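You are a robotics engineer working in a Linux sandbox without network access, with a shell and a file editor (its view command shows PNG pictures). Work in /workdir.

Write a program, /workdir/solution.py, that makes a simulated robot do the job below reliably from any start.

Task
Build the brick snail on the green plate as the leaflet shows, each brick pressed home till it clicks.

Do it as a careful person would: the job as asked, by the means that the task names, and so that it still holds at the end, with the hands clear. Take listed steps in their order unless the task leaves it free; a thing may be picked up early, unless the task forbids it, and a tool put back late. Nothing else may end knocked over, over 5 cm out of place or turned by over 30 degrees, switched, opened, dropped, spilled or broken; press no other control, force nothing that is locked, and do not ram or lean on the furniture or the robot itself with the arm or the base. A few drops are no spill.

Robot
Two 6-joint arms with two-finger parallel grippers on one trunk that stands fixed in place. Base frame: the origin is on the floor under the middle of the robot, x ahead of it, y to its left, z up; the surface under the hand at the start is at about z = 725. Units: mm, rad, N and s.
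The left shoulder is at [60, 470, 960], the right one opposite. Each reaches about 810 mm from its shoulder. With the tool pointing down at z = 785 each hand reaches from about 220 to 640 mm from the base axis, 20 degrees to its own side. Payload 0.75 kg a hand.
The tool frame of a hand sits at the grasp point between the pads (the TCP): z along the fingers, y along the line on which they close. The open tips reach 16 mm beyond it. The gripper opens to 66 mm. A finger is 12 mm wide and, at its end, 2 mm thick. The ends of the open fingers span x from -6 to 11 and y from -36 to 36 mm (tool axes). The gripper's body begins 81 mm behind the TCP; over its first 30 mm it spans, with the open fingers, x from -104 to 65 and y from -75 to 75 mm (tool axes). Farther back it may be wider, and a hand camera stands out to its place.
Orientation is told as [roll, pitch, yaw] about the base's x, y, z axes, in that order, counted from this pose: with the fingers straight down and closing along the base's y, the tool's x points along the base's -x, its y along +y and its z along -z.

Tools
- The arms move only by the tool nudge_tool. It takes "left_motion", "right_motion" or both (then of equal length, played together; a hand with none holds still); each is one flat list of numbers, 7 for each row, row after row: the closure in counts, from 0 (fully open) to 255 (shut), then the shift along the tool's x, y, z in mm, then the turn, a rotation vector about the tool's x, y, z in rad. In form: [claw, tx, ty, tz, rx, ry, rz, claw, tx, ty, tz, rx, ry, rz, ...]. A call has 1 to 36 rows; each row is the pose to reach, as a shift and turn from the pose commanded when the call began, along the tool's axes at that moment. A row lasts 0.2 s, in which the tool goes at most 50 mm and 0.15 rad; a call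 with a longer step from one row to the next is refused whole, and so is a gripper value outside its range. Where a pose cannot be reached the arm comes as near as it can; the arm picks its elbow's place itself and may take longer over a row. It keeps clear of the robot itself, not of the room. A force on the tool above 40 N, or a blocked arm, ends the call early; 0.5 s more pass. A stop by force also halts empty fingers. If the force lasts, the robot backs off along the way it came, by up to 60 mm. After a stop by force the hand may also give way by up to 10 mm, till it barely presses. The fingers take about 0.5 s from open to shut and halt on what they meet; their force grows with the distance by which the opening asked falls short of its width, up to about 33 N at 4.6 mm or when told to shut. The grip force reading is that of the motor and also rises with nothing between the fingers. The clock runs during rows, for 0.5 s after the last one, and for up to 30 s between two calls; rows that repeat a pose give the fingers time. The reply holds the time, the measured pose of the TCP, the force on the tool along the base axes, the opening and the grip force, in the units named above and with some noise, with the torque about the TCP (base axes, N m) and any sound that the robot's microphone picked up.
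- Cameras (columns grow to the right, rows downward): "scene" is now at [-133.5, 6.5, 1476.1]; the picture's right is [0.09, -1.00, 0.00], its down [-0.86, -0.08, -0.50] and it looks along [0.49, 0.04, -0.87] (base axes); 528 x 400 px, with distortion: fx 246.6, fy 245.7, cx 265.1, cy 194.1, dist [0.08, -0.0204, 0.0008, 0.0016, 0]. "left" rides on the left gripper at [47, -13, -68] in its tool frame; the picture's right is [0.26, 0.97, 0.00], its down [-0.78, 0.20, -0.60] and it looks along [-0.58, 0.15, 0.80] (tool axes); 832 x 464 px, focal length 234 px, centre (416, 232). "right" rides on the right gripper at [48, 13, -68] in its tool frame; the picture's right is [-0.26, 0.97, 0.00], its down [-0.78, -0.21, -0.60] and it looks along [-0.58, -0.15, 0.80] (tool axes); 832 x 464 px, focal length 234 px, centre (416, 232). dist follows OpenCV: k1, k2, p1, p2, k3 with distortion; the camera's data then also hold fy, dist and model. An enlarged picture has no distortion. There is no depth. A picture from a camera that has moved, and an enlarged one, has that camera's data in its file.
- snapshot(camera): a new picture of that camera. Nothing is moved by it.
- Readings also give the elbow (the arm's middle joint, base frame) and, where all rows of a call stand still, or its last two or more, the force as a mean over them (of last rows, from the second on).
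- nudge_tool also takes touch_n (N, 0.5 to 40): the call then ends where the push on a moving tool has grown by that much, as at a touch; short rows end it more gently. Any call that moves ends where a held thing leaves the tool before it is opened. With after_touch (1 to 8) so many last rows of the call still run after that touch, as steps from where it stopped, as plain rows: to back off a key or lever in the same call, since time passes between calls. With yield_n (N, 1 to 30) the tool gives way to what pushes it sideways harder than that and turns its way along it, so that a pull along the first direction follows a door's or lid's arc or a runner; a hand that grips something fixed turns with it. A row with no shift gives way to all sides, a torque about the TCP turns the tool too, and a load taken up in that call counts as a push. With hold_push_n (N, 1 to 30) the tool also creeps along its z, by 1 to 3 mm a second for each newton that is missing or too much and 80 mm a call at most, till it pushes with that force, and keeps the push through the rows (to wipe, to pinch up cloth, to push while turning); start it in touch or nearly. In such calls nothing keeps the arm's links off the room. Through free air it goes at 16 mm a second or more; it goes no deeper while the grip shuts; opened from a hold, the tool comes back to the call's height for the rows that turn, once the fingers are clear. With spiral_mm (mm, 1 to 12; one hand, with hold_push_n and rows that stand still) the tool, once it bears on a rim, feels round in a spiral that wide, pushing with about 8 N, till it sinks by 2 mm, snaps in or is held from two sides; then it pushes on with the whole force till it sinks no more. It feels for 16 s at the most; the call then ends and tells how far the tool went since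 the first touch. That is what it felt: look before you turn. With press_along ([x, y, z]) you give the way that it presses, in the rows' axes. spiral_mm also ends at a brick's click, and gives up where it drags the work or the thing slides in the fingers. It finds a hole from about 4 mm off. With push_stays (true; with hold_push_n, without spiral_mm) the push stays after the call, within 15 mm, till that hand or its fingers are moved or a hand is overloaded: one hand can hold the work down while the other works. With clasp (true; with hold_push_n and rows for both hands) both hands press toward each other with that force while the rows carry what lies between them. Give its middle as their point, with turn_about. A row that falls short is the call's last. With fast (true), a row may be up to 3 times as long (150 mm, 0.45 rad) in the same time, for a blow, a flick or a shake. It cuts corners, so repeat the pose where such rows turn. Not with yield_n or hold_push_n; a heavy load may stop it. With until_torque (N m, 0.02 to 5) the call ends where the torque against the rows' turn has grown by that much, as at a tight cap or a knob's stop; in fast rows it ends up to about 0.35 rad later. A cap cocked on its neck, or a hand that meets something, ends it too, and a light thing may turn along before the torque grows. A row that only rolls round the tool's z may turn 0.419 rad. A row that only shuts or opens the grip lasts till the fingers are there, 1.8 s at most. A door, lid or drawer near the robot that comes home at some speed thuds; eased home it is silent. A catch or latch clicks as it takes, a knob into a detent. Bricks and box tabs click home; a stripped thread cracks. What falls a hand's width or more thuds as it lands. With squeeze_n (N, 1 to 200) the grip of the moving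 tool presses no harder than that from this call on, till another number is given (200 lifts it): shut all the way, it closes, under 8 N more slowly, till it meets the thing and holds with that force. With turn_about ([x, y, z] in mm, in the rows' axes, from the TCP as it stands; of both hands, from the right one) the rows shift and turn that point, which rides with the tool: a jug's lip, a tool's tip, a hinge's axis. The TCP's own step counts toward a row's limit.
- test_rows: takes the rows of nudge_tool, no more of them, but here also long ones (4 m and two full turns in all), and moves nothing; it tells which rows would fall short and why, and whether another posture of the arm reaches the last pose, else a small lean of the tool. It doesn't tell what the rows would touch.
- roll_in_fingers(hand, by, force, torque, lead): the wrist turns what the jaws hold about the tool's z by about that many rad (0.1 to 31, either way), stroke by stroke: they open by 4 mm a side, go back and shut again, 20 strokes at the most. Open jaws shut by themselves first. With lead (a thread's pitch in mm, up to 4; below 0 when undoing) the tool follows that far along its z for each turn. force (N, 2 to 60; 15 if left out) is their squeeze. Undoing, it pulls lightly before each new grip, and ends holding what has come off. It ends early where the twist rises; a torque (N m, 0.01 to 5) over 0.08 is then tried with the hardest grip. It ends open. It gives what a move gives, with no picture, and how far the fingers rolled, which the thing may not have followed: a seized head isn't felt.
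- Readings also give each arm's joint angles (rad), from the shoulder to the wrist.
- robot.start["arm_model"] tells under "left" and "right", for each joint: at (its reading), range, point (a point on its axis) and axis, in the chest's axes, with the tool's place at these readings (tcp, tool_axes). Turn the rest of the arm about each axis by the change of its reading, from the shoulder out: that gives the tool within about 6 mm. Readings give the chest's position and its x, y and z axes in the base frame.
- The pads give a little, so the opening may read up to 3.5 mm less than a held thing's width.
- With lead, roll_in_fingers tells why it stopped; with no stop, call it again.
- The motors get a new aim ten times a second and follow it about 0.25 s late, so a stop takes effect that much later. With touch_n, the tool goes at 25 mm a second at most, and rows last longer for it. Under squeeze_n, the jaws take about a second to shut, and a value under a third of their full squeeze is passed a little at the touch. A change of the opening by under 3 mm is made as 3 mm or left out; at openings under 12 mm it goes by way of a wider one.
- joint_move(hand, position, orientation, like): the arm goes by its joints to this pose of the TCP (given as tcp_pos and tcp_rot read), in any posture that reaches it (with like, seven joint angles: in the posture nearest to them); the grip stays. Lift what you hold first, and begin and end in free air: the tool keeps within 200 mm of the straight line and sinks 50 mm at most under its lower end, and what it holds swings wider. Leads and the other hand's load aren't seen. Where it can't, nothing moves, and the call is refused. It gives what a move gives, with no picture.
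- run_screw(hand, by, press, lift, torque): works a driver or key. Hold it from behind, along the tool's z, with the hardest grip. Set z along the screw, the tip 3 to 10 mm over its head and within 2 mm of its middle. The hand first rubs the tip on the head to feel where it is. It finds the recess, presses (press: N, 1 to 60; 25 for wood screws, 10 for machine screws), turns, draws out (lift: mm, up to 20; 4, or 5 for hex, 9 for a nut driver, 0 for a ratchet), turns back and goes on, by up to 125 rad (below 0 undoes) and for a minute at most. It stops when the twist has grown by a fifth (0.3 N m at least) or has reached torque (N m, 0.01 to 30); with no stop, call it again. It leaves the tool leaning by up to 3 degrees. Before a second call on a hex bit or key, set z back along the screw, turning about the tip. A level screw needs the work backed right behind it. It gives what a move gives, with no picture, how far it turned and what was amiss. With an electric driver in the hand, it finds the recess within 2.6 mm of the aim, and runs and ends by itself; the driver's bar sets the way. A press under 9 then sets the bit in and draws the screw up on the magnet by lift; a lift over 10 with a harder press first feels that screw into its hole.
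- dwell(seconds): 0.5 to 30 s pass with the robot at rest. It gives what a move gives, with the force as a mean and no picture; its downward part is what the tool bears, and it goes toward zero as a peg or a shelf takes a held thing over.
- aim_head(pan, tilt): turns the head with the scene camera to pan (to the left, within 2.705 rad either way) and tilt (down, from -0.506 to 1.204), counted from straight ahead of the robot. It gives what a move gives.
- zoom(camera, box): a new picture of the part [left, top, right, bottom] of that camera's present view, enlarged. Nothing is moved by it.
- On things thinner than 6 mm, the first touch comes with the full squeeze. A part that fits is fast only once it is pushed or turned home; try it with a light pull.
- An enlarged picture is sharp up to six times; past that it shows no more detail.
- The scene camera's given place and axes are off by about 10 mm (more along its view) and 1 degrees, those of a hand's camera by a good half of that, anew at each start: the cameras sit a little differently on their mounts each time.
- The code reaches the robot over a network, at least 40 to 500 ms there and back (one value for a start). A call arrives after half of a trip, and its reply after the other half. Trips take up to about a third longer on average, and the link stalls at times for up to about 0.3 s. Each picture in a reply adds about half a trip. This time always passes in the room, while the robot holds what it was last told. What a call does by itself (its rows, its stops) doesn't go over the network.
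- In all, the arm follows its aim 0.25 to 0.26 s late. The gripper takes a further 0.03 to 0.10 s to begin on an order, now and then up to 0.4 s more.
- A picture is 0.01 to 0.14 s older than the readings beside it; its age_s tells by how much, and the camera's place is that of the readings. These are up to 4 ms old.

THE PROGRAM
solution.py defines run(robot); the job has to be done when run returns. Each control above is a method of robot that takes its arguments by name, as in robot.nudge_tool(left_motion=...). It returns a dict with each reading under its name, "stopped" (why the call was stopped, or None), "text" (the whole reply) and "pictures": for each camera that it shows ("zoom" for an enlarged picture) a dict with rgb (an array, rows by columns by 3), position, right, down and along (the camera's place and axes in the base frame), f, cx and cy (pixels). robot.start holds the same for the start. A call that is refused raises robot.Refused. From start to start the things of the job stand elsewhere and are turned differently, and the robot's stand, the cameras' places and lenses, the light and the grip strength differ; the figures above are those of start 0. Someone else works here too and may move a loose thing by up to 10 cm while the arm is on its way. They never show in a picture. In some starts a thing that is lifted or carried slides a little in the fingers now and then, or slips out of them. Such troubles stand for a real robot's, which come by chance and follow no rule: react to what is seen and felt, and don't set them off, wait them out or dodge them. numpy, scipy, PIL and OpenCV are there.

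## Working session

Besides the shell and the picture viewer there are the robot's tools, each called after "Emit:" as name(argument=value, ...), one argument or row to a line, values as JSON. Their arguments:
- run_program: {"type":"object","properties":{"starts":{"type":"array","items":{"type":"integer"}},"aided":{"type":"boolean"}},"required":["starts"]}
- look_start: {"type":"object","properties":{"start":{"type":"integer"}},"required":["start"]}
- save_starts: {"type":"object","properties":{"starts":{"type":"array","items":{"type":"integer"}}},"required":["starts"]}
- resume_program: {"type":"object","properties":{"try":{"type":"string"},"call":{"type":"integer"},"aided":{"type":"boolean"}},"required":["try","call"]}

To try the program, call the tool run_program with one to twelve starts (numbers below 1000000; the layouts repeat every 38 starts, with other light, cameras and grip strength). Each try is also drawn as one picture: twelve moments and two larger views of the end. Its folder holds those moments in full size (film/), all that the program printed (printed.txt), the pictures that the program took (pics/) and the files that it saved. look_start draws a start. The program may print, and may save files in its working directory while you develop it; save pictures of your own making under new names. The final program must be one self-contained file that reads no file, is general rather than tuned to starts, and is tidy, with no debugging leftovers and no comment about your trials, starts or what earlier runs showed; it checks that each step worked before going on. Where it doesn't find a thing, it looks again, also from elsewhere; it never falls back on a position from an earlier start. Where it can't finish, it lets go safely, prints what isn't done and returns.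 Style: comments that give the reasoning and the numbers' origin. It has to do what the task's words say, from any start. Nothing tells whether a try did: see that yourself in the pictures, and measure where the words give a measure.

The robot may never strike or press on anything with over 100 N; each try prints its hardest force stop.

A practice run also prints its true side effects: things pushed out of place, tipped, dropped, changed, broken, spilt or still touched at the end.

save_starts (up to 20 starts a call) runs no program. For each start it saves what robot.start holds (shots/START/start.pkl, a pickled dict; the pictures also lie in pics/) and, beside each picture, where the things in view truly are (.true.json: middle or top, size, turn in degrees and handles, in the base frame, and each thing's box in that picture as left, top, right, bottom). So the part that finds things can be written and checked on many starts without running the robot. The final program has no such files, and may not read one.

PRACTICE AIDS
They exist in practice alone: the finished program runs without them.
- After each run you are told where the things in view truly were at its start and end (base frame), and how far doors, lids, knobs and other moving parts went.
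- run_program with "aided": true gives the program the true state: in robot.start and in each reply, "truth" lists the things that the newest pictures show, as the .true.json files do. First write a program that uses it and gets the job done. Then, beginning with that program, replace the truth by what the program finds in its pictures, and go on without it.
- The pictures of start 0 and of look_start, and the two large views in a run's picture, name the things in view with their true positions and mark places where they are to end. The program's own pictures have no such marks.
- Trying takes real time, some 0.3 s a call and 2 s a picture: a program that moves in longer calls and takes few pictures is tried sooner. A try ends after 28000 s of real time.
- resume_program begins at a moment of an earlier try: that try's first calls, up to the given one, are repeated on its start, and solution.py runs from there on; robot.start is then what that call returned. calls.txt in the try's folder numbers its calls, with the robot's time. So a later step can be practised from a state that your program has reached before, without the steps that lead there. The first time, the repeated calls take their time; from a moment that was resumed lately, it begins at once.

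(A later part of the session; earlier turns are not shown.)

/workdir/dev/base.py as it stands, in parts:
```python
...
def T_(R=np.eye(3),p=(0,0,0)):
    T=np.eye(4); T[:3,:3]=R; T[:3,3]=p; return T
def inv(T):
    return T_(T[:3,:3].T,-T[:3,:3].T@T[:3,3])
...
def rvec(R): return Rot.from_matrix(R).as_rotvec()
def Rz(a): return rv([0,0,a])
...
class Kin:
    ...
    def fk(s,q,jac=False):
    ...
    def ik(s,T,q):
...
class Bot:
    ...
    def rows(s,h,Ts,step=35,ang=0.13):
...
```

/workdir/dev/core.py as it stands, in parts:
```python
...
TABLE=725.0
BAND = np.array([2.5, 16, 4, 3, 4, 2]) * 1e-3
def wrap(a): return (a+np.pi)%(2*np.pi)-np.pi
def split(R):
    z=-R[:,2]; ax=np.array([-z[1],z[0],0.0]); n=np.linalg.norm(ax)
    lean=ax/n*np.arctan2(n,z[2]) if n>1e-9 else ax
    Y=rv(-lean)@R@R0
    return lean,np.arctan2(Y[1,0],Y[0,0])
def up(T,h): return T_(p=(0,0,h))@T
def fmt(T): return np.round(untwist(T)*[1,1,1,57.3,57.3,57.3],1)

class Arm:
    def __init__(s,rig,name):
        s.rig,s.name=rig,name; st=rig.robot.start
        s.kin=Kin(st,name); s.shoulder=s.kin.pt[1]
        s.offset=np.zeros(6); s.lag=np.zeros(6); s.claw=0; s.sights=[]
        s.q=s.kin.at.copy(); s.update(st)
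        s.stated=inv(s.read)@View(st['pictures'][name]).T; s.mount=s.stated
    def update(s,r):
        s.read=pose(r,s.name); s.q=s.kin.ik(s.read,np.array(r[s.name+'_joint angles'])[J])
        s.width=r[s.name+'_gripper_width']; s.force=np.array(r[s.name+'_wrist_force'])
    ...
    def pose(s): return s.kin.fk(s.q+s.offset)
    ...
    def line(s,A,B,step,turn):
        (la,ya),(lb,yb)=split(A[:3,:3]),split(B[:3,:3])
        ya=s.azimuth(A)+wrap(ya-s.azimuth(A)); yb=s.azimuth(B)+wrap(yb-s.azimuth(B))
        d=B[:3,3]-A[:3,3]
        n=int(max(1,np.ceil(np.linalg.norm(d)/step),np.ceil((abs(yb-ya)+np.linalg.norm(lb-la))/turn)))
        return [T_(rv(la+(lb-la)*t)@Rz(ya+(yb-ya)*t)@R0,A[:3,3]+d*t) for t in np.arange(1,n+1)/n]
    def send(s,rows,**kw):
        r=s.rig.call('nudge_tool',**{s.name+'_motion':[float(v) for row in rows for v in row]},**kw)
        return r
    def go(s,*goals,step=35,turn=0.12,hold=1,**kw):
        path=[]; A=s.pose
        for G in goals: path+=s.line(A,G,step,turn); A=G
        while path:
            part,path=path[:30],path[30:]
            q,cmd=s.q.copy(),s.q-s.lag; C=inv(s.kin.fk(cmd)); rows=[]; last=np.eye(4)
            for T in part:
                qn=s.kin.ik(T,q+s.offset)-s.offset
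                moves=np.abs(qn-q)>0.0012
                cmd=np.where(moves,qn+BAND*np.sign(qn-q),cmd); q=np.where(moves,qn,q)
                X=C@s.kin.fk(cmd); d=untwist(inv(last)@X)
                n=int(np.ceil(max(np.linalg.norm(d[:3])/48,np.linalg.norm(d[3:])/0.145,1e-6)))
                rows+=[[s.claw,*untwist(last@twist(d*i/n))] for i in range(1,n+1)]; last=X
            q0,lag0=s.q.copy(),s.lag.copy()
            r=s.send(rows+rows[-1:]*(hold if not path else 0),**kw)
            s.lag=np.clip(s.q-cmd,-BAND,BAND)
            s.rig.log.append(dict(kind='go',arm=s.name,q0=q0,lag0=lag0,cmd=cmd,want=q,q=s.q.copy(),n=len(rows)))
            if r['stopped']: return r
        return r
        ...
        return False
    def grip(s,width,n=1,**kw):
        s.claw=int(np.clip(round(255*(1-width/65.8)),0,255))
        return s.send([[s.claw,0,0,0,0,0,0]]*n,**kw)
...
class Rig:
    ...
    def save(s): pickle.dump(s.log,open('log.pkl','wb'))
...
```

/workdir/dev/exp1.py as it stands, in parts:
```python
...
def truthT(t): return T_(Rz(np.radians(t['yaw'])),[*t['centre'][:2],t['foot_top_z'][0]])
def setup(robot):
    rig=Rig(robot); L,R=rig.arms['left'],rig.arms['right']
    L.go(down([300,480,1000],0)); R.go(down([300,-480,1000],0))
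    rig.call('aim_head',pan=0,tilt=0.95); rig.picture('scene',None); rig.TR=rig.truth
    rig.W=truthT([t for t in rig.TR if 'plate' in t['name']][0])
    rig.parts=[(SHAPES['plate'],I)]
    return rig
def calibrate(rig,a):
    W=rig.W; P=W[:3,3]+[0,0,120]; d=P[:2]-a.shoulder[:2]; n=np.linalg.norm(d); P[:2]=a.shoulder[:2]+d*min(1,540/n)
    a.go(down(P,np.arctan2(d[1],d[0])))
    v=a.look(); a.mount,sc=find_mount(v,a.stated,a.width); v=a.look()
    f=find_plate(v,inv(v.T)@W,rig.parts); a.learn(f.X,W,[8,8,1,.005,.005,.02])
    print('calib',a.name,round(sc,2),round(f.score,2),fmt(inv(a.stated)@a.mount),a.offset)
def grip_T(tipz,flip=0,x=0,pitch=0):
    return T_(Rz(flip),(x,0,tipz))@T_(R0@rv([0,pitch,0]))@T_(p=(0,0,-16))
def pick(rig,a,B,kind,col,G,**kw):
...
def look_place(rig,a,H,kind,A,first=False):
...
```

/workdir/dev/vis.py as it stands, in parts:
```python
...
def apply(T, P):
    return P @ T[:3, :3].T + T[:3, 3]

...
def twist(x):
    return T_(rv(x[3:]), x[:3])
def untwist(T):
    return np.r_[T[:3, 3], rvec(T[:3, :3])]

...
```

```bash
cd /workdir; cp dev/core.py dev/core0.py; python3 - <<'EOF'
s=open('dev/core.py').read()
a=s.index("    def go(s,*goals"); b=s.index("    def grip(s,width")
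s=s[:a]+'''    def play(s,cmds,hold=0,**kw):
        C=inv(s.kin.fk(s.cmd)); rows=[]; last=np.eye(4)
        for c in cmds:
            X=C@s.kin.fk(c); d=untwist(inv(last)@X)
            n=int(np.ceil(max(np.linalg.norm(d[:3])/48,np.linalg.norm(d[3:])/0.145,1e-6)))
            rows+=[[s.claw,*untwist(last@twist(d*i/n))] for i in range(1,n+1)]; last=X
        q0,c0=s.q.copy(),s.cmd.copy()
        r=s.send(rows+rows[-1:]*hold,**kw)
        s.cmd=np.array(cmds[-1])
        if r['stopped']: s.cmd=s.q-s.edge.mean(0)
        s.rig.log.append(dict(kind='go',arm=s.name,q0=q0,c0=c0,cmd=s.cmd.copy(),q=s.q.copy(),n=len(rows),F=s.force,M=r[s.name+'_ft_torque']))
        return r
    def go(s,*goals,step=35,turn=0.12,hold=0,slow=False,**kw):
        path=[]; A=s.pose
        for G in goals: path+=s.line(A,G,step,turn); A=G
        while path:
            part,path=path[:28],path[28:]
            q,cmd=s.q.copy(),s.cmd.copy(); cmds=[]; way=np.zeros(6); q0=s.q.copy()
            for T in part:
                qn=s.kin.ik(T,q+s.offset)-s.offset
                moves=np.abs(qn-q)>DEAD
                way=np.where(moves,np.sign(qn-q),way)
                cmd=np.where(moves,qn-np.where(qn>q,s.edge[0],s.edge[1]),cmd); q=np.where(moves,qn,q)
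                cmds.append(cmd)
            r=s.play(cmds,hold if not path else 0,**kw)
            if r['stopped']: return r
            if slow:
                for j in np.flatnonzero(way):
                    k=int(way[j]<0); s.edge[k,j]+=0.35*(s.q[j]-s.cmd[j]-s.edge[k,j])
        return r
    def settle(s,G,tol=0.6,ztol=1.5,rtol=0.012,tries=5,point=(0,0,16),**kw):
        for i in range(tries):
            P=s.pose; e=apply(P,np.array(point))-apply(G,np.array(point)); w=rvec(P[:3,:3]@G[:3,:3].T)
            if i: print('     settle',i,np.round(e,1),np.round(np.degrees(w),1))
            if np.hypot(*e[:2])<tol and abs(e[2])<ztol and np.abs(w).max()<rtol: return True
            s.go(G,slow=True,**kw)
        return False
'''+s[b:]
s=s.replace("s.q=s.kin.at.copy(); s.update(st)","s.q=s.kin.at.copy(); s.update(st); s.cmd=s.q.copy(); s.edge=EDGE.copy()")
s=s.replace("BAND = np.array([2.5, 16, 4, 3, 4, 2]) * 1e-3","EDGE=np.array([[-2,-7,-7,-6,-1,-1],[3,36,-2,0,6,4]])*1e-3\nDEAD=np.array([0.8,1,1.5,2,2,3])*1e-3")
open('dev/core.py','w').write(s)
EOF
cat > dev/exp2.py <<'EOF'
from exp1 import *
def creep(rig,a,H,kind,A,off,hs=(16,13,10.5,8.5,7,6)):
    G=lambda h: rig.W@A@T_(p=(0,0,h))@twist(np.array(off,float))@inv(H)
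    for h in hs:
        a.go(G(h),step=4,slow=True)
        print('    h',h,fmt(inv(rig.W@A)@a.pose@H),a.force)
def lower(rig,a,H,A,n,d=1.5):
    for i in range(n):
        dq=a.kin.ik(up(a.kin.fk(a.q),-d),a.q)-a.q
        r=a.play([a.cmd+dq])
        print('    low',i,fmt(inv(rig.W@A)@a.pose@H),a.force,(a.q-a.cmd)*1e3)
def push(rig,a,H,A,n,d=3.0,k=(60,60)):
    for i in range(n):
        _,Jc=a.kin.fk(a.q+a.offset,True); tau=-Jc[2]*1e-3*d
        dq=np.zeros(6); dq[1:3]=tau[1:3]/k
        r=a.play([a.cmd+dq/2,a.cmd+dq])
        print('    push',i,fmt(inv(rig.W@A)@a.pose@H),a.force,r[a.name+'_ft_torque'],(a.q-a.cmd)*1e3)
        if r['stopped'] or 'lick' in r['text']: print(r['text']); break
EOF
cat > solution.py <<'EOF'
import sys; sys.path.insert(0,'/workdir/dev')
from exp2 import *
def run(robot):
    np.set_printoptions(suppress=True,linewidth=220,precision=1,formatter={'float':lambda x:'%5.1f'%x})
    rig=setup(robot); a=rig.arms['right']; calibrate(rig,a)
    B=truthT([t for t in rig.TR if 'yellow two-by-four' in t['name']][0])
    H=pick(rig,a,B,'long','yellow',grip_T(7,np.pi))
    A=T_(p=(-32,0,6.4))
    if abs(wrap(split((rig.W@A@inv(H))[:3,:3])[1]-0.9))>1.6: A=A@T_(Rz(np.pi))
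    G=lambda h: rig.W@A@T_(p=(0,0,h))@inv(H)
    a.go(up(a.pose,30),G(70),G(25))
    for off in ((2.5,0),(0,2),(-1.7,0),(0,-1.3),(1,0),(0,0)):
        print('TRIAL',off)
        H,rel=look_place(rig,a,H,'long',A,True)
        creep(rig,a,H,'long',A,[*off,0,0,0,0])
        H,rel=look_place(rig,a,H,'long',A)
        lower(rig,a,H,A,6)
        H,rel=look_place(rig,a,H,'long',A)
        if off!=(0,0):
            a.go(G(15),G(25),step=8); print('up',fmt(inv(rig.W@A)@a.pose@H))
    for i in range(4):
        push(rig,a,H,A,4); H,rel=look_place(rig,a,H,'long',A)
    rig.save()
    print(' '*2100)
EOF
```

```text
(no output)
```

Emit:
run_program(
  starts=[1,7,18],
  aided=true,
)

```text
start 1: the program ran to its end; ended at 170 s after 128 calls; force stops 3, the hardest at 47 N; side effects: snail is still touched; snail is still touched; picture: runs/008_start1/film.png
truly, at the start (base frame, mm): green base plate middle [312.0, -26.0, 730.0], turned -24.0 degrees; yellow two-by-four brick middle [289.0, -239.0, 742.0], turned -90.0 degrees; yellow two-by-four brick middle [409.0, 371.0, 737.0], turned -45.0 degrees; red two-by-four brick middle [311.0, 379.0, 737.0], turned -23.0 degrees; orange two-by-two sloped brick middle [346.0, -292.0, 742.0], turned -93.0 degrees; orange two-by-two sloped brick middle [482.0, 285.0, 737.0], turned -42.0 degrees; red two-by-two building tile middle [352.0, -225.0, 733.0], turned -92.0 degrees; yellow two-by-two brick middle [301.0, 177.0, 742.0], turned 92.0 degrees; yellow two-by-two brick middle [284.0, -319.0, 742.0], turned 87.0 degrees; black round brick middle [283.0, 220.0, 742.0], turned -149.0 degrees; black round brick middle [250.0, 356.0, 737.0], turned -140.0 degrees; white brick tray middle [314.0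, 209.0, 732.0], turned -92.0 degrees; grey brick tray middle [360.0, -265.0, 732.0], turned -93.0 degrees; brick snail leaflet middle [716.0, -72.0, 858.0], turned -86.0 degrees
truly, at the end (base frame, mm): green base plate middle [315.0, -20.0, 730.0], turned -24.0 degrees; yellow two-by-four brick middle [286.0, -7.0, 743.0], turned 156.0 degrees; yellow two-by-four brick middle [409.0, 371.0, 737.0], turned -45.0 degrees; red two-by-four brick middle [311.0, 379.0, 737.0], turned -23.0 degrees; orange two-by-two sloped brick middle [346.0, -292.0, 742.0], turned -93.0 degrees; orange two-by-two sloped brick middle [482.0, 285.0, 737.0], turned -42.0 degrees; red two-by-two building tile middle [352.0, -225.0, 733.0], turned -92.0 degrees; yellow two-by-two brick middle [301.0, 177.0, 742.0], turned 92.0 degrees; yellow two-by-two brick middle [284.0, -319.0, 742.0], turned 87.0 degrees; black round brick middle [283.0, 220.0, 742.0], turned -149.0 degrees; black round brick middle [250.0, 356.0, 737.0], turned -140.0 degrees; white brick tray middle [314.0, 209.0, 732.0], turned -92.0 degrees; grey brick tray middle [360.0, -265.0, 732.0], turned -93.0 degrees; brick snail leaflet middle [716.0, -72.0, 858.0], turned -86.0 degrees
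.0001, 0.0, 1.0]]
head pan, tilt: [0.0, 0.949]
stops so far: 3, the hardest at 47 N
stopped in row 2 (right hand): the force on the tool passed its limit at 43 N (the readings are from after the stop); the commanded pose is now the measured one
  look 128 0.43 0.23 705 slip [  0.1   0.1   0.4   0.4  -0.2   0.2] plate [ -0.0   0.6   0.9  -0.5   0.8  -0.3] REL [ -0.9   6.9  -5.8  -0.1  -0.3  -0.3]

start 7: the program ran to its end; ended at 145 s after 127 calls; force stops 1, the hardest at 40 N; side effects: snail is still touched; picture: runs/008_start7/film.png
truly, at the start (base frame, mm): green base plate middle [344.0, -78.0, 730.0], turned -177.0 degrees; yellow two-by-four brick middle [279.0, -249.0, 742.0], turned -81.0 degrees; yellow two-by-four brick middle [455.0, 202.0, 742.0], turned 89.0 degrees; red two-by-four brick middle [400.0, 366.0, 737.0], turned 4.0 degrees; orange two-by-two sloped brick middle [344.0, -292.0, 742.0], turned -84.0 degrees; orange two-by-two sloped brick middle [540.0, 195.0, 737.0], turned 147.0 degrees; red two-by-two building tile middle [339.0, -225.0, 733.0], turned -83.0 degrees; yellow two-by-two brick middle [380.0, 172.0, 742.0], turned 91.0 degrees; yellow two-by-two brick middle [287.0, -329.0, 742.0], turned 96.0 degrees; black round brick middle [332.0, 281.0, 742.0], turned -42.0 degrees; black round brick middle [320.0, 347.0, 737.0], turned -162.0 degrees; white brick tray middle [393.0, 204.0, 732.0], turned -93.0 degrees; grey brick tray middle [353.0, -264.0, 732.0], turned -84.0 degrees; brick snail leaflet middle [724.0, -64.0, 858.0], turned -94.0 degrees
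truly, at the end (base frame, mm): green base plate middle [342.0, -65.0, 730.0], turned -177.0 degrees; yellow two-by-four brick middle [358.0, -64.0, 743.0], turned -177.0 degrees; yellow two-by-four brick middle [455.0, 202.0, 742.0], turned 89.0 degrees; red two-by-four brick middle [400.0, 366.0, 737.0], turned 4.0 degrees; orange two-by-two sloped brick middle [344.0, -292.0, 742.0], turned -84.0 degrees; orange two-by-two sloped brick middle [540.0, 195.0, 737.0], turned 147.0 degrees; red two-by-two building tile middle [339.0, -225.0, 733.0], turned -83.0 degrees; yellow two-by-two brick middle [380.0, 172.0, 742.0], turned 91.0 degrees; yellow two-by-two brick middle [287.0, -329.0, 742.0], turned 96.0 degrees; black round brick middle [332.0, 281.0, 742.0], turned -42.0 degrees; black round brick middle [320.0, 347.0, 737.0], turned -162.0 degrees; grey brick tray middle [353.0, -264.0, 732.0], turned -84.0 degrees; white brick tray middle [393.0, 204.0, 732.0], turned -93.0 degrees; brick snail leaflet middle [724.0, -64.0, 858.0], turned -94.0 degrees
8.0] [-0.13, 0.18, 0.05] [  1.9 -162.9 -82.0 -11.1 -13.3   8.5]
  TEXT 126 ['stops so far: 1, the hardest at 40 N']
    push 3 [ -0.1   0.1  -0.3  -0.6   0.3  -0.0] [  8.0  10.1  37.3] [-0.13, -0.01, 0.12] [  1.0 -188.1 -93.1  -8.4 -15.7   5.9]
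  look 127 0.84 0.82 506 slip [ -0.0  -0.0   0.5   0.1  -0.1   0.0] plate [ -0.4   0.1  -0.1   0.1   0.1   0.1] REL [ -0.1  -0.0  -0.0  -0.6   0.1  -0.0]

start 18: the program ran to its end; ended at 107 s after 129 calls; force stops 3, the hardest at 54 N; side effects: snail is still touched; snail is still touched; picture: runs/008_start18/film.png
truly, at the start (base frame, mm): green base plate middle [376.0, -79.0, 730.0], turned -142.0 degrees; yellow two-by-four brick middle [325.0, -290.0, 742.0], turned -86.0 degrees; yellow two-by-four brick middle [393.0, 214.0, 742.0], turned -87.0 degrees; red two-by-four brick middle [454.0, 229.0, 742.0], turned 69.0 degrees; orange two-by-two sloped brick middle [386.0, -339.0, 742.0], turned -89.0 degrees; orange two-by-two sloped brick middle [448.0, 141.0, 742.0], turned -6.0 degrees; red two-by-two building tile middle [387.0, -272.0, 733.0], turned -88.0 degrees; yellow two-by-two brick middle [389.0, 132.0, 742.0], turned 94.0 degrees; yellow two-by-two brick middle [326.0, -371.0, 742.0], turned 91.0 degrees; black round brick middle [276.0, 256.0, 737.0], turned -30.0 degrees; black round brick middle [339.0, 344.0, 737.0], turned -154.0 degrees; grey brick tray middle [398.0, -312.0, 732.0], turned -89.0 degrees; white brick tray middle [400.0, 165.0, 732.0], turned -90.0 degrees; brick snail leaflet middle [712.0, -79.0, 858.0], turned -85.0 degrees
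truly, at the end (base frame, mm): green base plate middle [386.0, -78.0, 730.0], turned -144.0 degrees; yellow two-by-four brick middle [412.0, -59.0, 743.0], turned -144.0 degrees; yellow two-by-four brick middle [393.0, 214.0, 742.0], turned -87.0 degrees; red two-by-four brick middle [454.0, 229.0, 742.0], turned 69.0 degrees; orange two-by-two sloped brick middle [386.0, -339.0, 742.0], turned -89.0 degrees; orange two-by-two sloped brick middle [448.0, 141.0, 742.0], turned -6.0 degrees; red two-by-two building tile middle [387.0, -272.0, 733.0], turned -88.0 degrees; yellow two-by-two brick middle [389.0, 132.0, 742.0], turned 94.0 degrees; yellow two-by-two brick middle [326.0, -371.0, 742.0], turned 91.0 degrees; black round brick middle [276.0, 256.0, 737.0], turned -30.0 degrees; black round brick middle [339.0, 344.0, 737.0], turned -154.0 degrees; white brick tray middle [400.0, 165.0, 732.0], turned -90.0 degrees; grey brick tray middle [398.0, -312.0, 732.0], turned -89.0 degrees; brick snail leaflet middle [712.0, -79.0, 858.0], turned -85.0 degrees
001, 0.0, 1.0]]
head pan, tilt: [-0.002, 0.951]
stops so far: 3, the hardest at 54 N
stopped in row 2 (right hand): the force on the tool passed its limit at 42 N (the readings are from after the stop); the commanded pose is now the measured one
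  look 129 0.5 0.66 313 slip [  0.0  -0.1   0.0  -0.3  -0.4   0.0] plate [  0.2   0.2   0.2  -0.0  -0.0  -0.0] REL [ -0.3  -0.3  -3.0   0.6  -1.8   0.2]
```

```bash
cd /workdir; grep -v '^left_\|^right_\|^chest\|^head\|^clock\|^right joints' runs/008_start7/printed.txt | cut -c1-190 | sed 's/slip \[[^]]*\]//'
```

```text
calib right 0.99 0.8 [  3.6  -4.0  -2.0  -0.0  -0.0  -0.0] [  0.0  -0.0   0.0  -0.1  -0.0   0.0]
pick look 0.84 [ -1.6   6.5  -2.0   0.1   0.2   0.8]
     settle 1 [  0.2  -1.3   1.8] [  0.3  -0.1  -0.1]
     settle 2 [ -0.0  -1.1   0.6] [ -0.0  -0.3  -0.0]
grip 30.8 33.1 [  1.4   0.7  -0.5  -0.1   0.3   0.0] [ -2.4  -2.9   3.1]
in hand 0.84 [ -2.1  -0.7  -0.6   0.1   0.4   0.2] 30.8
TRIAL (2.5, 0)
  look 17 0.8 0.78 561  plate [  2.0   3.2  -0.1  -0.2  -0.2   0.0] REL [ -1.7  -3.1  23.7   0.2  -0.2   0.0]
    h 16 [  1.6  -1.1  17.4  -0.1   0.2  -0.4] [  5.3   7.3  -2.6]
    h 13 [  3.5   0.8  11.3   0.3  -0.1  -0.0] [  1.5   1.7   2.7]
    h 10.5 [  3.4   2.0   7.7   0.5  -0.3   0.1] [ -1.3  -1.0   2.0]
    h 8.5 [  2.6   1.5   7.4   0.3  -0.3  -0.0] [  3.2   3.0  -3.9]
    h 7 [  2.2   0.9   8.1   0.1  -0.2  -0.0] [  1.0   1.1  -2.6]
    h 6 [  1.9  -0.6   5.1  -0.1   0.2   0.1] [ -0.8  -0.3   1.4]
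  look 24 0.84 0.8 515  plate [ -0.2  -0.5   0.0   0.1   0.1   0.1] REL [  2.0  -0.0   4.6  -0.1   0.1   0.1]
    low 0 [  2.3   0.2   4.1   0.0   0.1   0.1] [ -2.3  -2.1   3.8] [ -3.3  -6.5 -10.8  -7.6  12.0   3.6]
    low 1 [  2.1  -0.2   4.1  -0.1   0.1   0.1] [ -0.8  -2.3   5.8] [ -3.7 -10.2  -9.4  -6.2  11.4   2.5]
    low 2 [  2.1  -0.3   4.0  -0.2   0.2   0.1] [ -0.3  -2.0   6.4] [ -3.5 -13.4  -8.2  -6.4  12.0   2.9]
    low 3 [  1.9  -0.5   4.0  -0.2   0.2   0.1] [ -2.6  -3.6   9.9] [ -3.3 -16.0  -9.0  -7.4  14.8   4.0]
    low 4 [  1.5  -0.9   4.0  -0.3   0.3   0.1] [ -2.1  -5.0  12.6] [ -3.3 -19.5  -8.2  -7.7  14.5   4.3]
    low 5 [  1.3  -1.1   4.1  -0.3   0.3   0.1] [ -3.6  -7.2  15.4] [ -3.2 -21.7 -10.2  -7.9  18.8   4.7]
  look 31 0.82 0.8 521  plate [ -1.0  -1.3  -0.0   0.0   0.0   0.0] REL [  2.0  -0.0   4.0  -0.3   0.2   0.1]
up [ -0.3  -0.4  25.5   0.1  -0.2  -0.1]
TRIAL (0, 2)
  look 33 0.81 0.78 566  plate [  0.1   0.4  -0.1  -0.2  -0.2  -0.1] REL [ -0.2  -0.9  25.6   0.1  -0.1  -0.0]
    h 16 [ -0.4   1.2  15.2  -0.1   0.0  -0.3] [  1.3   0.7   2.3]
    h 13 [ -0.5   1.2  13.1  -0.2   0.1  -0.2] [  2.5   1.3   2.0]
    h 10.5 [  1.2   3.2   8.0   0.3  -0.2  -0.2] [ -4.4  -3.6   1.3]
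    h 8.5 [ -0.4   2.7   8.2  -0.1  -0.1  -0.2] [ -5.0  -5.1   1.8]
    h 7 [ -0.9   1.3   7.1   0.1   0.2   0.3] [ -4.4  -6.0   1.4]
    h 6 [ -1.6   2.4   6.4   0.0   0.1   0.1] [ -0.5  -0.5   1.4]
  look 40 0.82 0.79 513  plate [ -0.1  -0.2   0.2   0.1   0.2   0.0] REL [ -2.0   2.8   6.1   0.0  -0.1   0.1]
    low 0 [ -1.3   3.2   5.8   0.0  -0.2  -0.0] [  0.4   0.6   2.0] [ -0.3  -5.2 -11.5  -6.6  11.7   6.3]
    low 1 [ -1.3   3.2   4.4   0.1  -0.3  -0.0] [ -0.6   1.3   2.8] [ -0.3  -3.7 -15.3  -6.6  16.8   6.5]
    low 2 [ -1.3   3.0   4.4   0.0  -0.2  -0.0] [ -1.3  -1.6   3.6] [ -0.0  -8.0 -12.4  -6.7  15.3   6.9]
    low 3 [ -1.6   2.7   4.4  -0.0  -0.2  -0.0] [ -2.1  -2.5   7.1] [ -0.4 -10.2 -13.9  -6.1  18.3   6.5]
    low 4 [ -1.8   2.6   4.3  -0.0  -0.1   0.1] [ -4.3  -5.3   8.8] [ -0.1 -13.0 -14.0  -7.2  20.6   6.5]
    low 5 [ -1.7   2.4   4.0  -0.2  -0.1   0.1] [ -4.6  -6.3  11.2] [ -0.3 -15.8 -13.1  -5.7  21.0   5.6]
  look 47 0.83 0.79 506  plate [ -0.6  -0.9  -0.3   0.0   0.0   0.1] REL [ -1.6   3.2   4.1  -0.2  -0.0  -0.0]
up [  0.1   0.0  25.7   0.2  -0.1  -0.3]
TRIAL (-1.7, 0)
  look 49 0.8 0.79 566  plate [  0.1   0.3   0.3  -0.2  -0.2  -0.1] REL [ -0.1  -0.6  25.4   0.3   0.1  -0.1]
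    h 16 [ -0.9   0.6  15.5   0.2  -0.2   0.1] [ -3.9  -3.6   2.9]
    h 13 [ -1.8   1.1  12.1   0.3  -0.2  -0.0] [ -5.2  -5.3   2.6]
    h 10.5 [ -2.9  -1.6  11.8  -0.2   0.2   0.1] [  1.2   1.4   1.7]
    h 8.5 [ -2.3  -1.3   9.3  -0.3   0.2   0.0] [  1.4   1.0   2.2]
    h 7 [  0.2   0.4   7.0   0.0  -0.3   0.4] [ -1.0  -0.9   1.2]
    h 6 [ -1.9  -0.4   6.0   0.0   0.0  -0.1] [ -3.7  -6.0   3.0]
  look 56 0.82 0.81 514  plate [ -0.0   0.2  -0.2   0.1   0.1   0.1] REL [ -2.5  -0.4   5.8   0.0   0.1  -0.1]
    low 0 [ -2.3  -1.5   5.4  -0.1   0.1  -0.2] [ -3.8  -4.5   2.0] [ -1.5  -3.9  -2.5  -5.1   8.6   4.3]
    low 1 [ -2.5  -1.6   4.8  -0.1   0.2  -0.2] [ -3.3  -4.0   2.8] [ -0.8  -5.9  -2.3  -7.7   9.6   6.5]
    low 2 [ -2.5  -1.6   4.8  -0.1   0.2  -0.2] [ -4.4  -5.9   4.7] [ -0.8  -8.9  -2.2  -7.8  12.6   6.8]
    low 3 [ -2.7  -1.9   4.8  -0.2   0.2  -0.2] [ -4.7  -7.1   7.7] [ -1.2 -11.7  -2.5  -6.4  14.2   5.8]
    low 4 [ -3.0  -2.5   4.5  -0.3   0.5  -0.1] [ -5.5  -6.6   9.2] [ -0.2 -15.1  -0.6  -8.3  11.5   7.8]
    low 5 [ -3.4  -3.0   4.4  -0.4   0.5  -0.2] [ -6.0  -8.0  10.8] [ -0.7 -16.9  -2.6  -6.9  13.8   6.8]
  look 63 0.82 0.8 512  plate [ -1.2  -1.8   0.3   0.1   0.1  -0.0] REL [ -2.6  -1.6   4.1  -0.4   0.0  -0.0]
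up [  1.0   0.5  25.5   0.2  -0.0   0.1]
TRIAL (0, -1.3)
  look 65 0.79 0.79 560  plate [  0.1   0.4  -0.1  -0.2  -0.2  -0.1] REL [  0.5  -0.1  25.7   0.3   0.1   0.1]
    h 16 [ -0.3  -0.7  16.1   0.2  -0.0  -0.1] [ -4.8  -5.8   1.8]
    h 13 [ -0.7  -1.5  13.2  -0.0   0.2  -0.3] [  0.6   0.8   2.0]
    h 10.5 [  0.3  -0.2   9.6   0.2  -0.3   0.2] [ -1.6  -0.3   3.1]
    h 8.5 [  1.2  -2.0   6.8  -0.2  -0.1  -0.2] [  0.5   0.6   1.6]
    h 7 [  0.8  -0.7   7.4   0.0  -0.2  -0.2] [ -6.5  -6.2   1.5]
    h 6 [  0.1  -1.4   6.6   0.0  -0.2  -0.2] [ -4.8  -5.5   2.6]
  look 72 0.82 0.81 515  plate [  0.1  -0.1  -0.1   0.1   0.1   0.1] REL [ -0.3  -1.1   6.4   0.0  -0.2  -0.1]
    low 0 [ -0.5  -1.4   5.6  -0.0  -0.3  -0.2] [ -4.9  -5.8   2.1] [  1.2  -2.8  -4.8  -0.2  15.7   1.6]
    low 1 [ -1.6  -2.1   4.4  -0.2  -0.1  -0.2] [ -3.1  -3.8   2.7] [  0.9  -3.1  -5.5  -1.4  11.8   1.9]
    low 2 [ -2.2  -2.5   4.4  -0.3   0.1  -0.2] [ -2.8  -4.0   3.9] [  0.9  -6.3  -4.6  -2.5  10.7   2.6]
    low 3 [ -2.3  -2.6   4.4  -0.4   0.1  -0.2] [ -3.6  -3.7   3.9] [  0.4  -9.8  -3.6  -1.1  11.7   1.4]
    low 4 [ -2.4  -2.7   4.4  -0.4   0.1  -0.1] [ -4.4  -5.2   8.5] [  0.4 -12.3  -4.5  -1.3  15.2  -0.2]
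    low 5 [ -2.5  -2.9   4.4  -0.5   0.2  -0.1] [ -5.1  -7.8  10.7] [  0.8 -15.9  -3.3  -2.3  15.5   0.9]
  look 79 0.82 0.81 513  plate [ -0.6  -0.3   0.1   0.0   0.1  -0.0] REL [ -2.2  -2.9   4.1  -0.4  -0.0  -0.1]
up [  0.7   0.7  24.5   0.2  -0.2  -0.0]
TRIAL (1, 0)
  look 81 0.8 0.78 561  plate [  0.3   0.4  -0.1  -0.1  -0.1  -0.0] REL [  0.4   0.1  25.0   0.3  -0.0   0.1]
    h 16 [  0.2  -0.7  17.1   0.1   0.1   0.1] [  1.8  -0.1   2.4]
    h 13 [  0.2  -0.8  13.7   0.2   0.1   0.2] [  1.7   1.4   2.1]
    h 10.5 [  2.1   0.8   8.4  -0.2   0.2  -0.0] [  1.9   2.7   2.3]
    h 8.5 [  2.1   0.9   8.9  -0.2   0.1  -0.0] [ -6.2  -7.2   1.1]
    h 7 [  2.1   0.9   7.2  -0.1  -0.1  -0.0] [ -6.0  -6.6   1.0]
    h 6 [  0.6  -0.1   6.6   0.0  -0.1  -0.0] [ -5.4  -5.4   1.5]
  look 88 0.83 0.8 522  plate [ -0.2  -0.1  -0.0   0.0   0.2   0.0] REL [  0.6   0.0   6.5   0.1  -0.2  -0.0]
    low 0 [  0.9   0.1   5.3   0.1  -0.3  -0.1] [ -4.8  -5.1   1.3] [  1.1  -5.3   0.6  -0.2   3.5   3.4]
    low 1 [  1.1   0.4   4.5   0.2  -0.4  -0.1] [ -3.4  -4.5   2.6] [  1.4  -6.3  -0.3  -0.9   7.5   4.2]
    low 2 [  0.7   0.3   3.8   0.2  -0.4  -0.1] [ -4.0  -3.9   2.5] [  0.9  -6.9  -2.2  -1.1  10.1   3.9]
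    low 3 [  0.5  -0.1   3.7   0.1  -0.3  -0.1] [ -4.0  -5.3   5.0] [  1.0 -10.3  -1.0  -1.3   9.4   4.3]
    low 4 [  0.4  -0.3   3.6   0.1  -0.3  -0.1] [ -4.8  -4.7   7.2] [  1.1 -12.5  -2.2  -1.5  12.8   4.7]
    low 5 [  0.2  -0.5   3.5   0.0  -0.2  -0.1] [ -5.3  -7.1   8.7] [  1.2 -16.2  -0.5  -1.7  11.9   5.0]
  look 95 0.83 0.82 511  plate [ -0.2  -0.8   0.1   0.0  -0.1  -0.0] REL [ -0.0  -0.1   3.3   0.0  -0.0  -0.0]
up [  0.8   2.0  23.5   0.4  -0.1  -0.1]
TRIAL (0, 0)
  look 97 0.84 0.25 532  plate [  8.4  -5.2  -0.8  -0.3   0.2  -0.1] REL [ -7.9   6.9  24.0   0.7  -0.3   0.1]
    h 16 [  0.3   0.2  12.8   0.1  -0.1   0.2] [  1.7   1.4   0.7]
    h 13 [  0.4   0.3  12.7   0.1  -0.1   0.2] [  2.2   1.7   2.0]
    h 10.5 [  1.9   0.7   9.1   0.2  -0.5  -0.1] [ -1.3  -2.3   1.4]
    h 8.5 [  1.8   1.2   6.6   0.5  -0.2  -0.1] [ -1.5  -3.2   2.1]
    h 7 [  1.9   1.2   6.4   0.4  -0.3   0.0] [ -3.2  -3.7   1.2]
    h 6 [ -1.6  -2.5   7.4  -0.5   0.4   0.0] [ -5.0  -4.9   2.0]
  look 104 0.83 0.82 511  plate [ -2.4  -2.7   3.7  -0.8   0.7   0.1] REL [ -0.1  -0.1   3.3   0.2  -0.2  -0.0]
    low 0 [ -0.2  -0.5   3.0   0.1  -0.2  -0.1] [ -5.1  -4.5   2.9] [  2.6  -5.2   1.4  -7.6   6.3   5.0]
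    low 1 [  0.1  -0.2   1.1   0.1  -0.2  -0.1] [ -4.8  -6.1   1.9] [  2.8  -5.0   2.5  -8.4   5.6   5.6]
    low 2 [ -0.1  -0.4   0.6   0.1  -0.2   0.1] [ -6.1  -6.2   3.6] [  2.5  -6.6   1.7  -7.7   7.4   3.0]
    low 3 [ -0.7  -1.0   0.5  -0.1   0.1   0.1] [ -3.8  -4.2   4.4] [  3.2  -9.5   1.9  -9.9   6.0   5.0]
    low 4 [ -0.9  -1.4   0.4  -0.2   0.1   0.1] [ -5.8  -5.1   7.3] [  2.8 -12.2   1.7  -8.4   7.4   3.9]
    low 5 [ -1.3  -2.0   0.2  -0.3   0.2   0.1] [ -5.3  -7.0   7.6] [  3.0 -14.3   0.8  -8.8   7.6   4.5]
  look 111 0.83 0.8 514  plate [ -1.6  -1.7  -2.8   1.0  -0.7   0.2] REL [ -0.1  -0.1   3.3  -1.2   0.8  -0.1]
    push 0 [  0.1  -0.0   2.8  -1.2   0.6  -0.0] [ -3.0  -3.3  19.5] [-0.14, 0.1, 0.08] [  1.7 -36.0 -17.4  -6.1  13.0  -0.2]
    push 1 [ -0.1   0.1   0.3  -1.5   0.7  -0.2] [  0.6   1.8  26.7] [0.06, -0.04, 0.06] [  0.6 -59.2 -24.2  -4.2   0.5   0.1]
  TEXT 114 ['heard: click']
    push 2 [  0.0   0.1  -0.4  -1.6   0.8  -0.2] [  5.1   8.7  33.4] [-0.16, 0.09, 0.04] [  0.9 -84.9 -33.1  -4.3  -5.8   1.1]
heard: click
  look 115 0.83 0.81 512  plate [ -0.1   0.3  -0.3   0.1  -0.0   0.0] REL [ -0.1  -0.1   0.0  -0.8   0.1  -0.1]
  STOP stopped in row 2 (right hand): the force on the tool passed its limit at 40 N (the readings are from after the stop); the commanded pose is now the measured one
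  TEXT 116 ['stops so far: 1, the hardest at 40 N', 'stopped in row 2 (right hand): the force on the tool passed its limit at 40 N (the readings are from after the stop); the commanded pose 
    push 0 [  0.6  -0.2   0.3  -0.9   0.0  -0.1] [ -1.8  -2.2   3.3] [0.1, 0.19, -0.01] [  0.3  16.7  -3.6  -5.6   3.3   2.5]
stops so far: 1, the hardest at 40 N
stopped in row 2 (right hand): the force on the tool passed its limit at 40 N (the readings are from after the stop); the commanded pose is now the measured one
  look 117 0.84 0.81 512  plate [  0.2  -0.2   0.1  -0.1  -0.1  -0.0] REL [ -0.1  -0.1  -0.0  -0.6   0.1  -0.1]
  TEXT 118 ['stops so far: 1, the hardest at 40 N']
    push 0 [  0.3   0.0   0.2  -0.6   0.2  -0.1] [  4.4   5.0   8.9] [-0.11, 0.06, 0.01] [  0.8  -9.1 -15.1  -7.4   1.2   3.9]
  TEXT 119 ['stops so far: 1, the hardest at 40 N']
    push 1 [  0.2   0.1   0.1  -0.7   0.2  -0.1] [  2.0   2.1  22.5] [0.16, -0.12, 0.04] [  0.3 -35.6 -25.1  -6.6  -2.5   2.8]
  TEXT 120 ['stops so far: 1, the hardest at 40 N']
    push 2 [ -0.3   0.3  -0.3  -0.8   0.3  -0.1] [  8.1   9.3  34.3] [-0.12, 0.0, 0.14] [ -0.2 -60.9 -35.9  -7.5  -6.4   2.7]
  TEXT 121 ['stops so far: 1, the hardest at 40 N']
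    push 3 [  0.1   0.1  -1.1  -0.9   0.4  -0.2] [  9.8  11.2  36.2] [-0.06, 0.06, 0.07] [  0.7 -86.8 -44.2  -7.6 -13.3   5.2]
  look 122 0.84 0.81 509  plate [  0.2   0.1   0.1  -0.0  -0.0  -0.0] REL [ -0.1  -0.1  -0.1  -0.6   0.2  -0.0]
  TEXT 123 ['stops so far: 1, the hardest at 40 N']
    push 0 [ -0.0  -0.1   0.1  -0.6   0.2  -0.0] [  0.4   1.2  11.5] [0.04, -0.1, 0.01] [  1.1 -112.1 -56.5  -7.6 -13.6   5.6]
  TEXT 124 ['stops so far: 1, the hardest at 40 N']
    push 1 [ -0.1   0.0   0.1  -0.6   0.2  -0.0] [ -1.3   0.1  17.6] [0.4, -0.36, 0.1] [  0.8 -137.6 -69.0  -7.6 -13.7   5.4]
  TEXT 125 ['stops so far: 1, the hardest at 40 N']
    push 2 [ -0.2   0.0   0.1  -0.5   0.3  -0.0] [  5.6   8.5  28.0] [-0.13, 0.18, 0.05] [  1.9 -162.9 -82.0 -11.1 -13.3   8.5]
  TEXT 126 ['stops so far: 1, the hardest at 40 N']
    push 3 [ -0.1   0.1  -0.3  -0.6   0.3  -0.0] [  8.0  10.1  37.3] [-0.13, -0.01, 0.12] [  1.0 -188.1 -93.1  -8.4 -15.7   5.9]
  look 127 0.84 0.82 506  plate [ -0.4   0.1  -0.1   0.1   0.1   0.1] REL [ -0.1  -0.0  -0.0  -0.6   0.1  -0.0]
                                                                                                                                                                                              
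```

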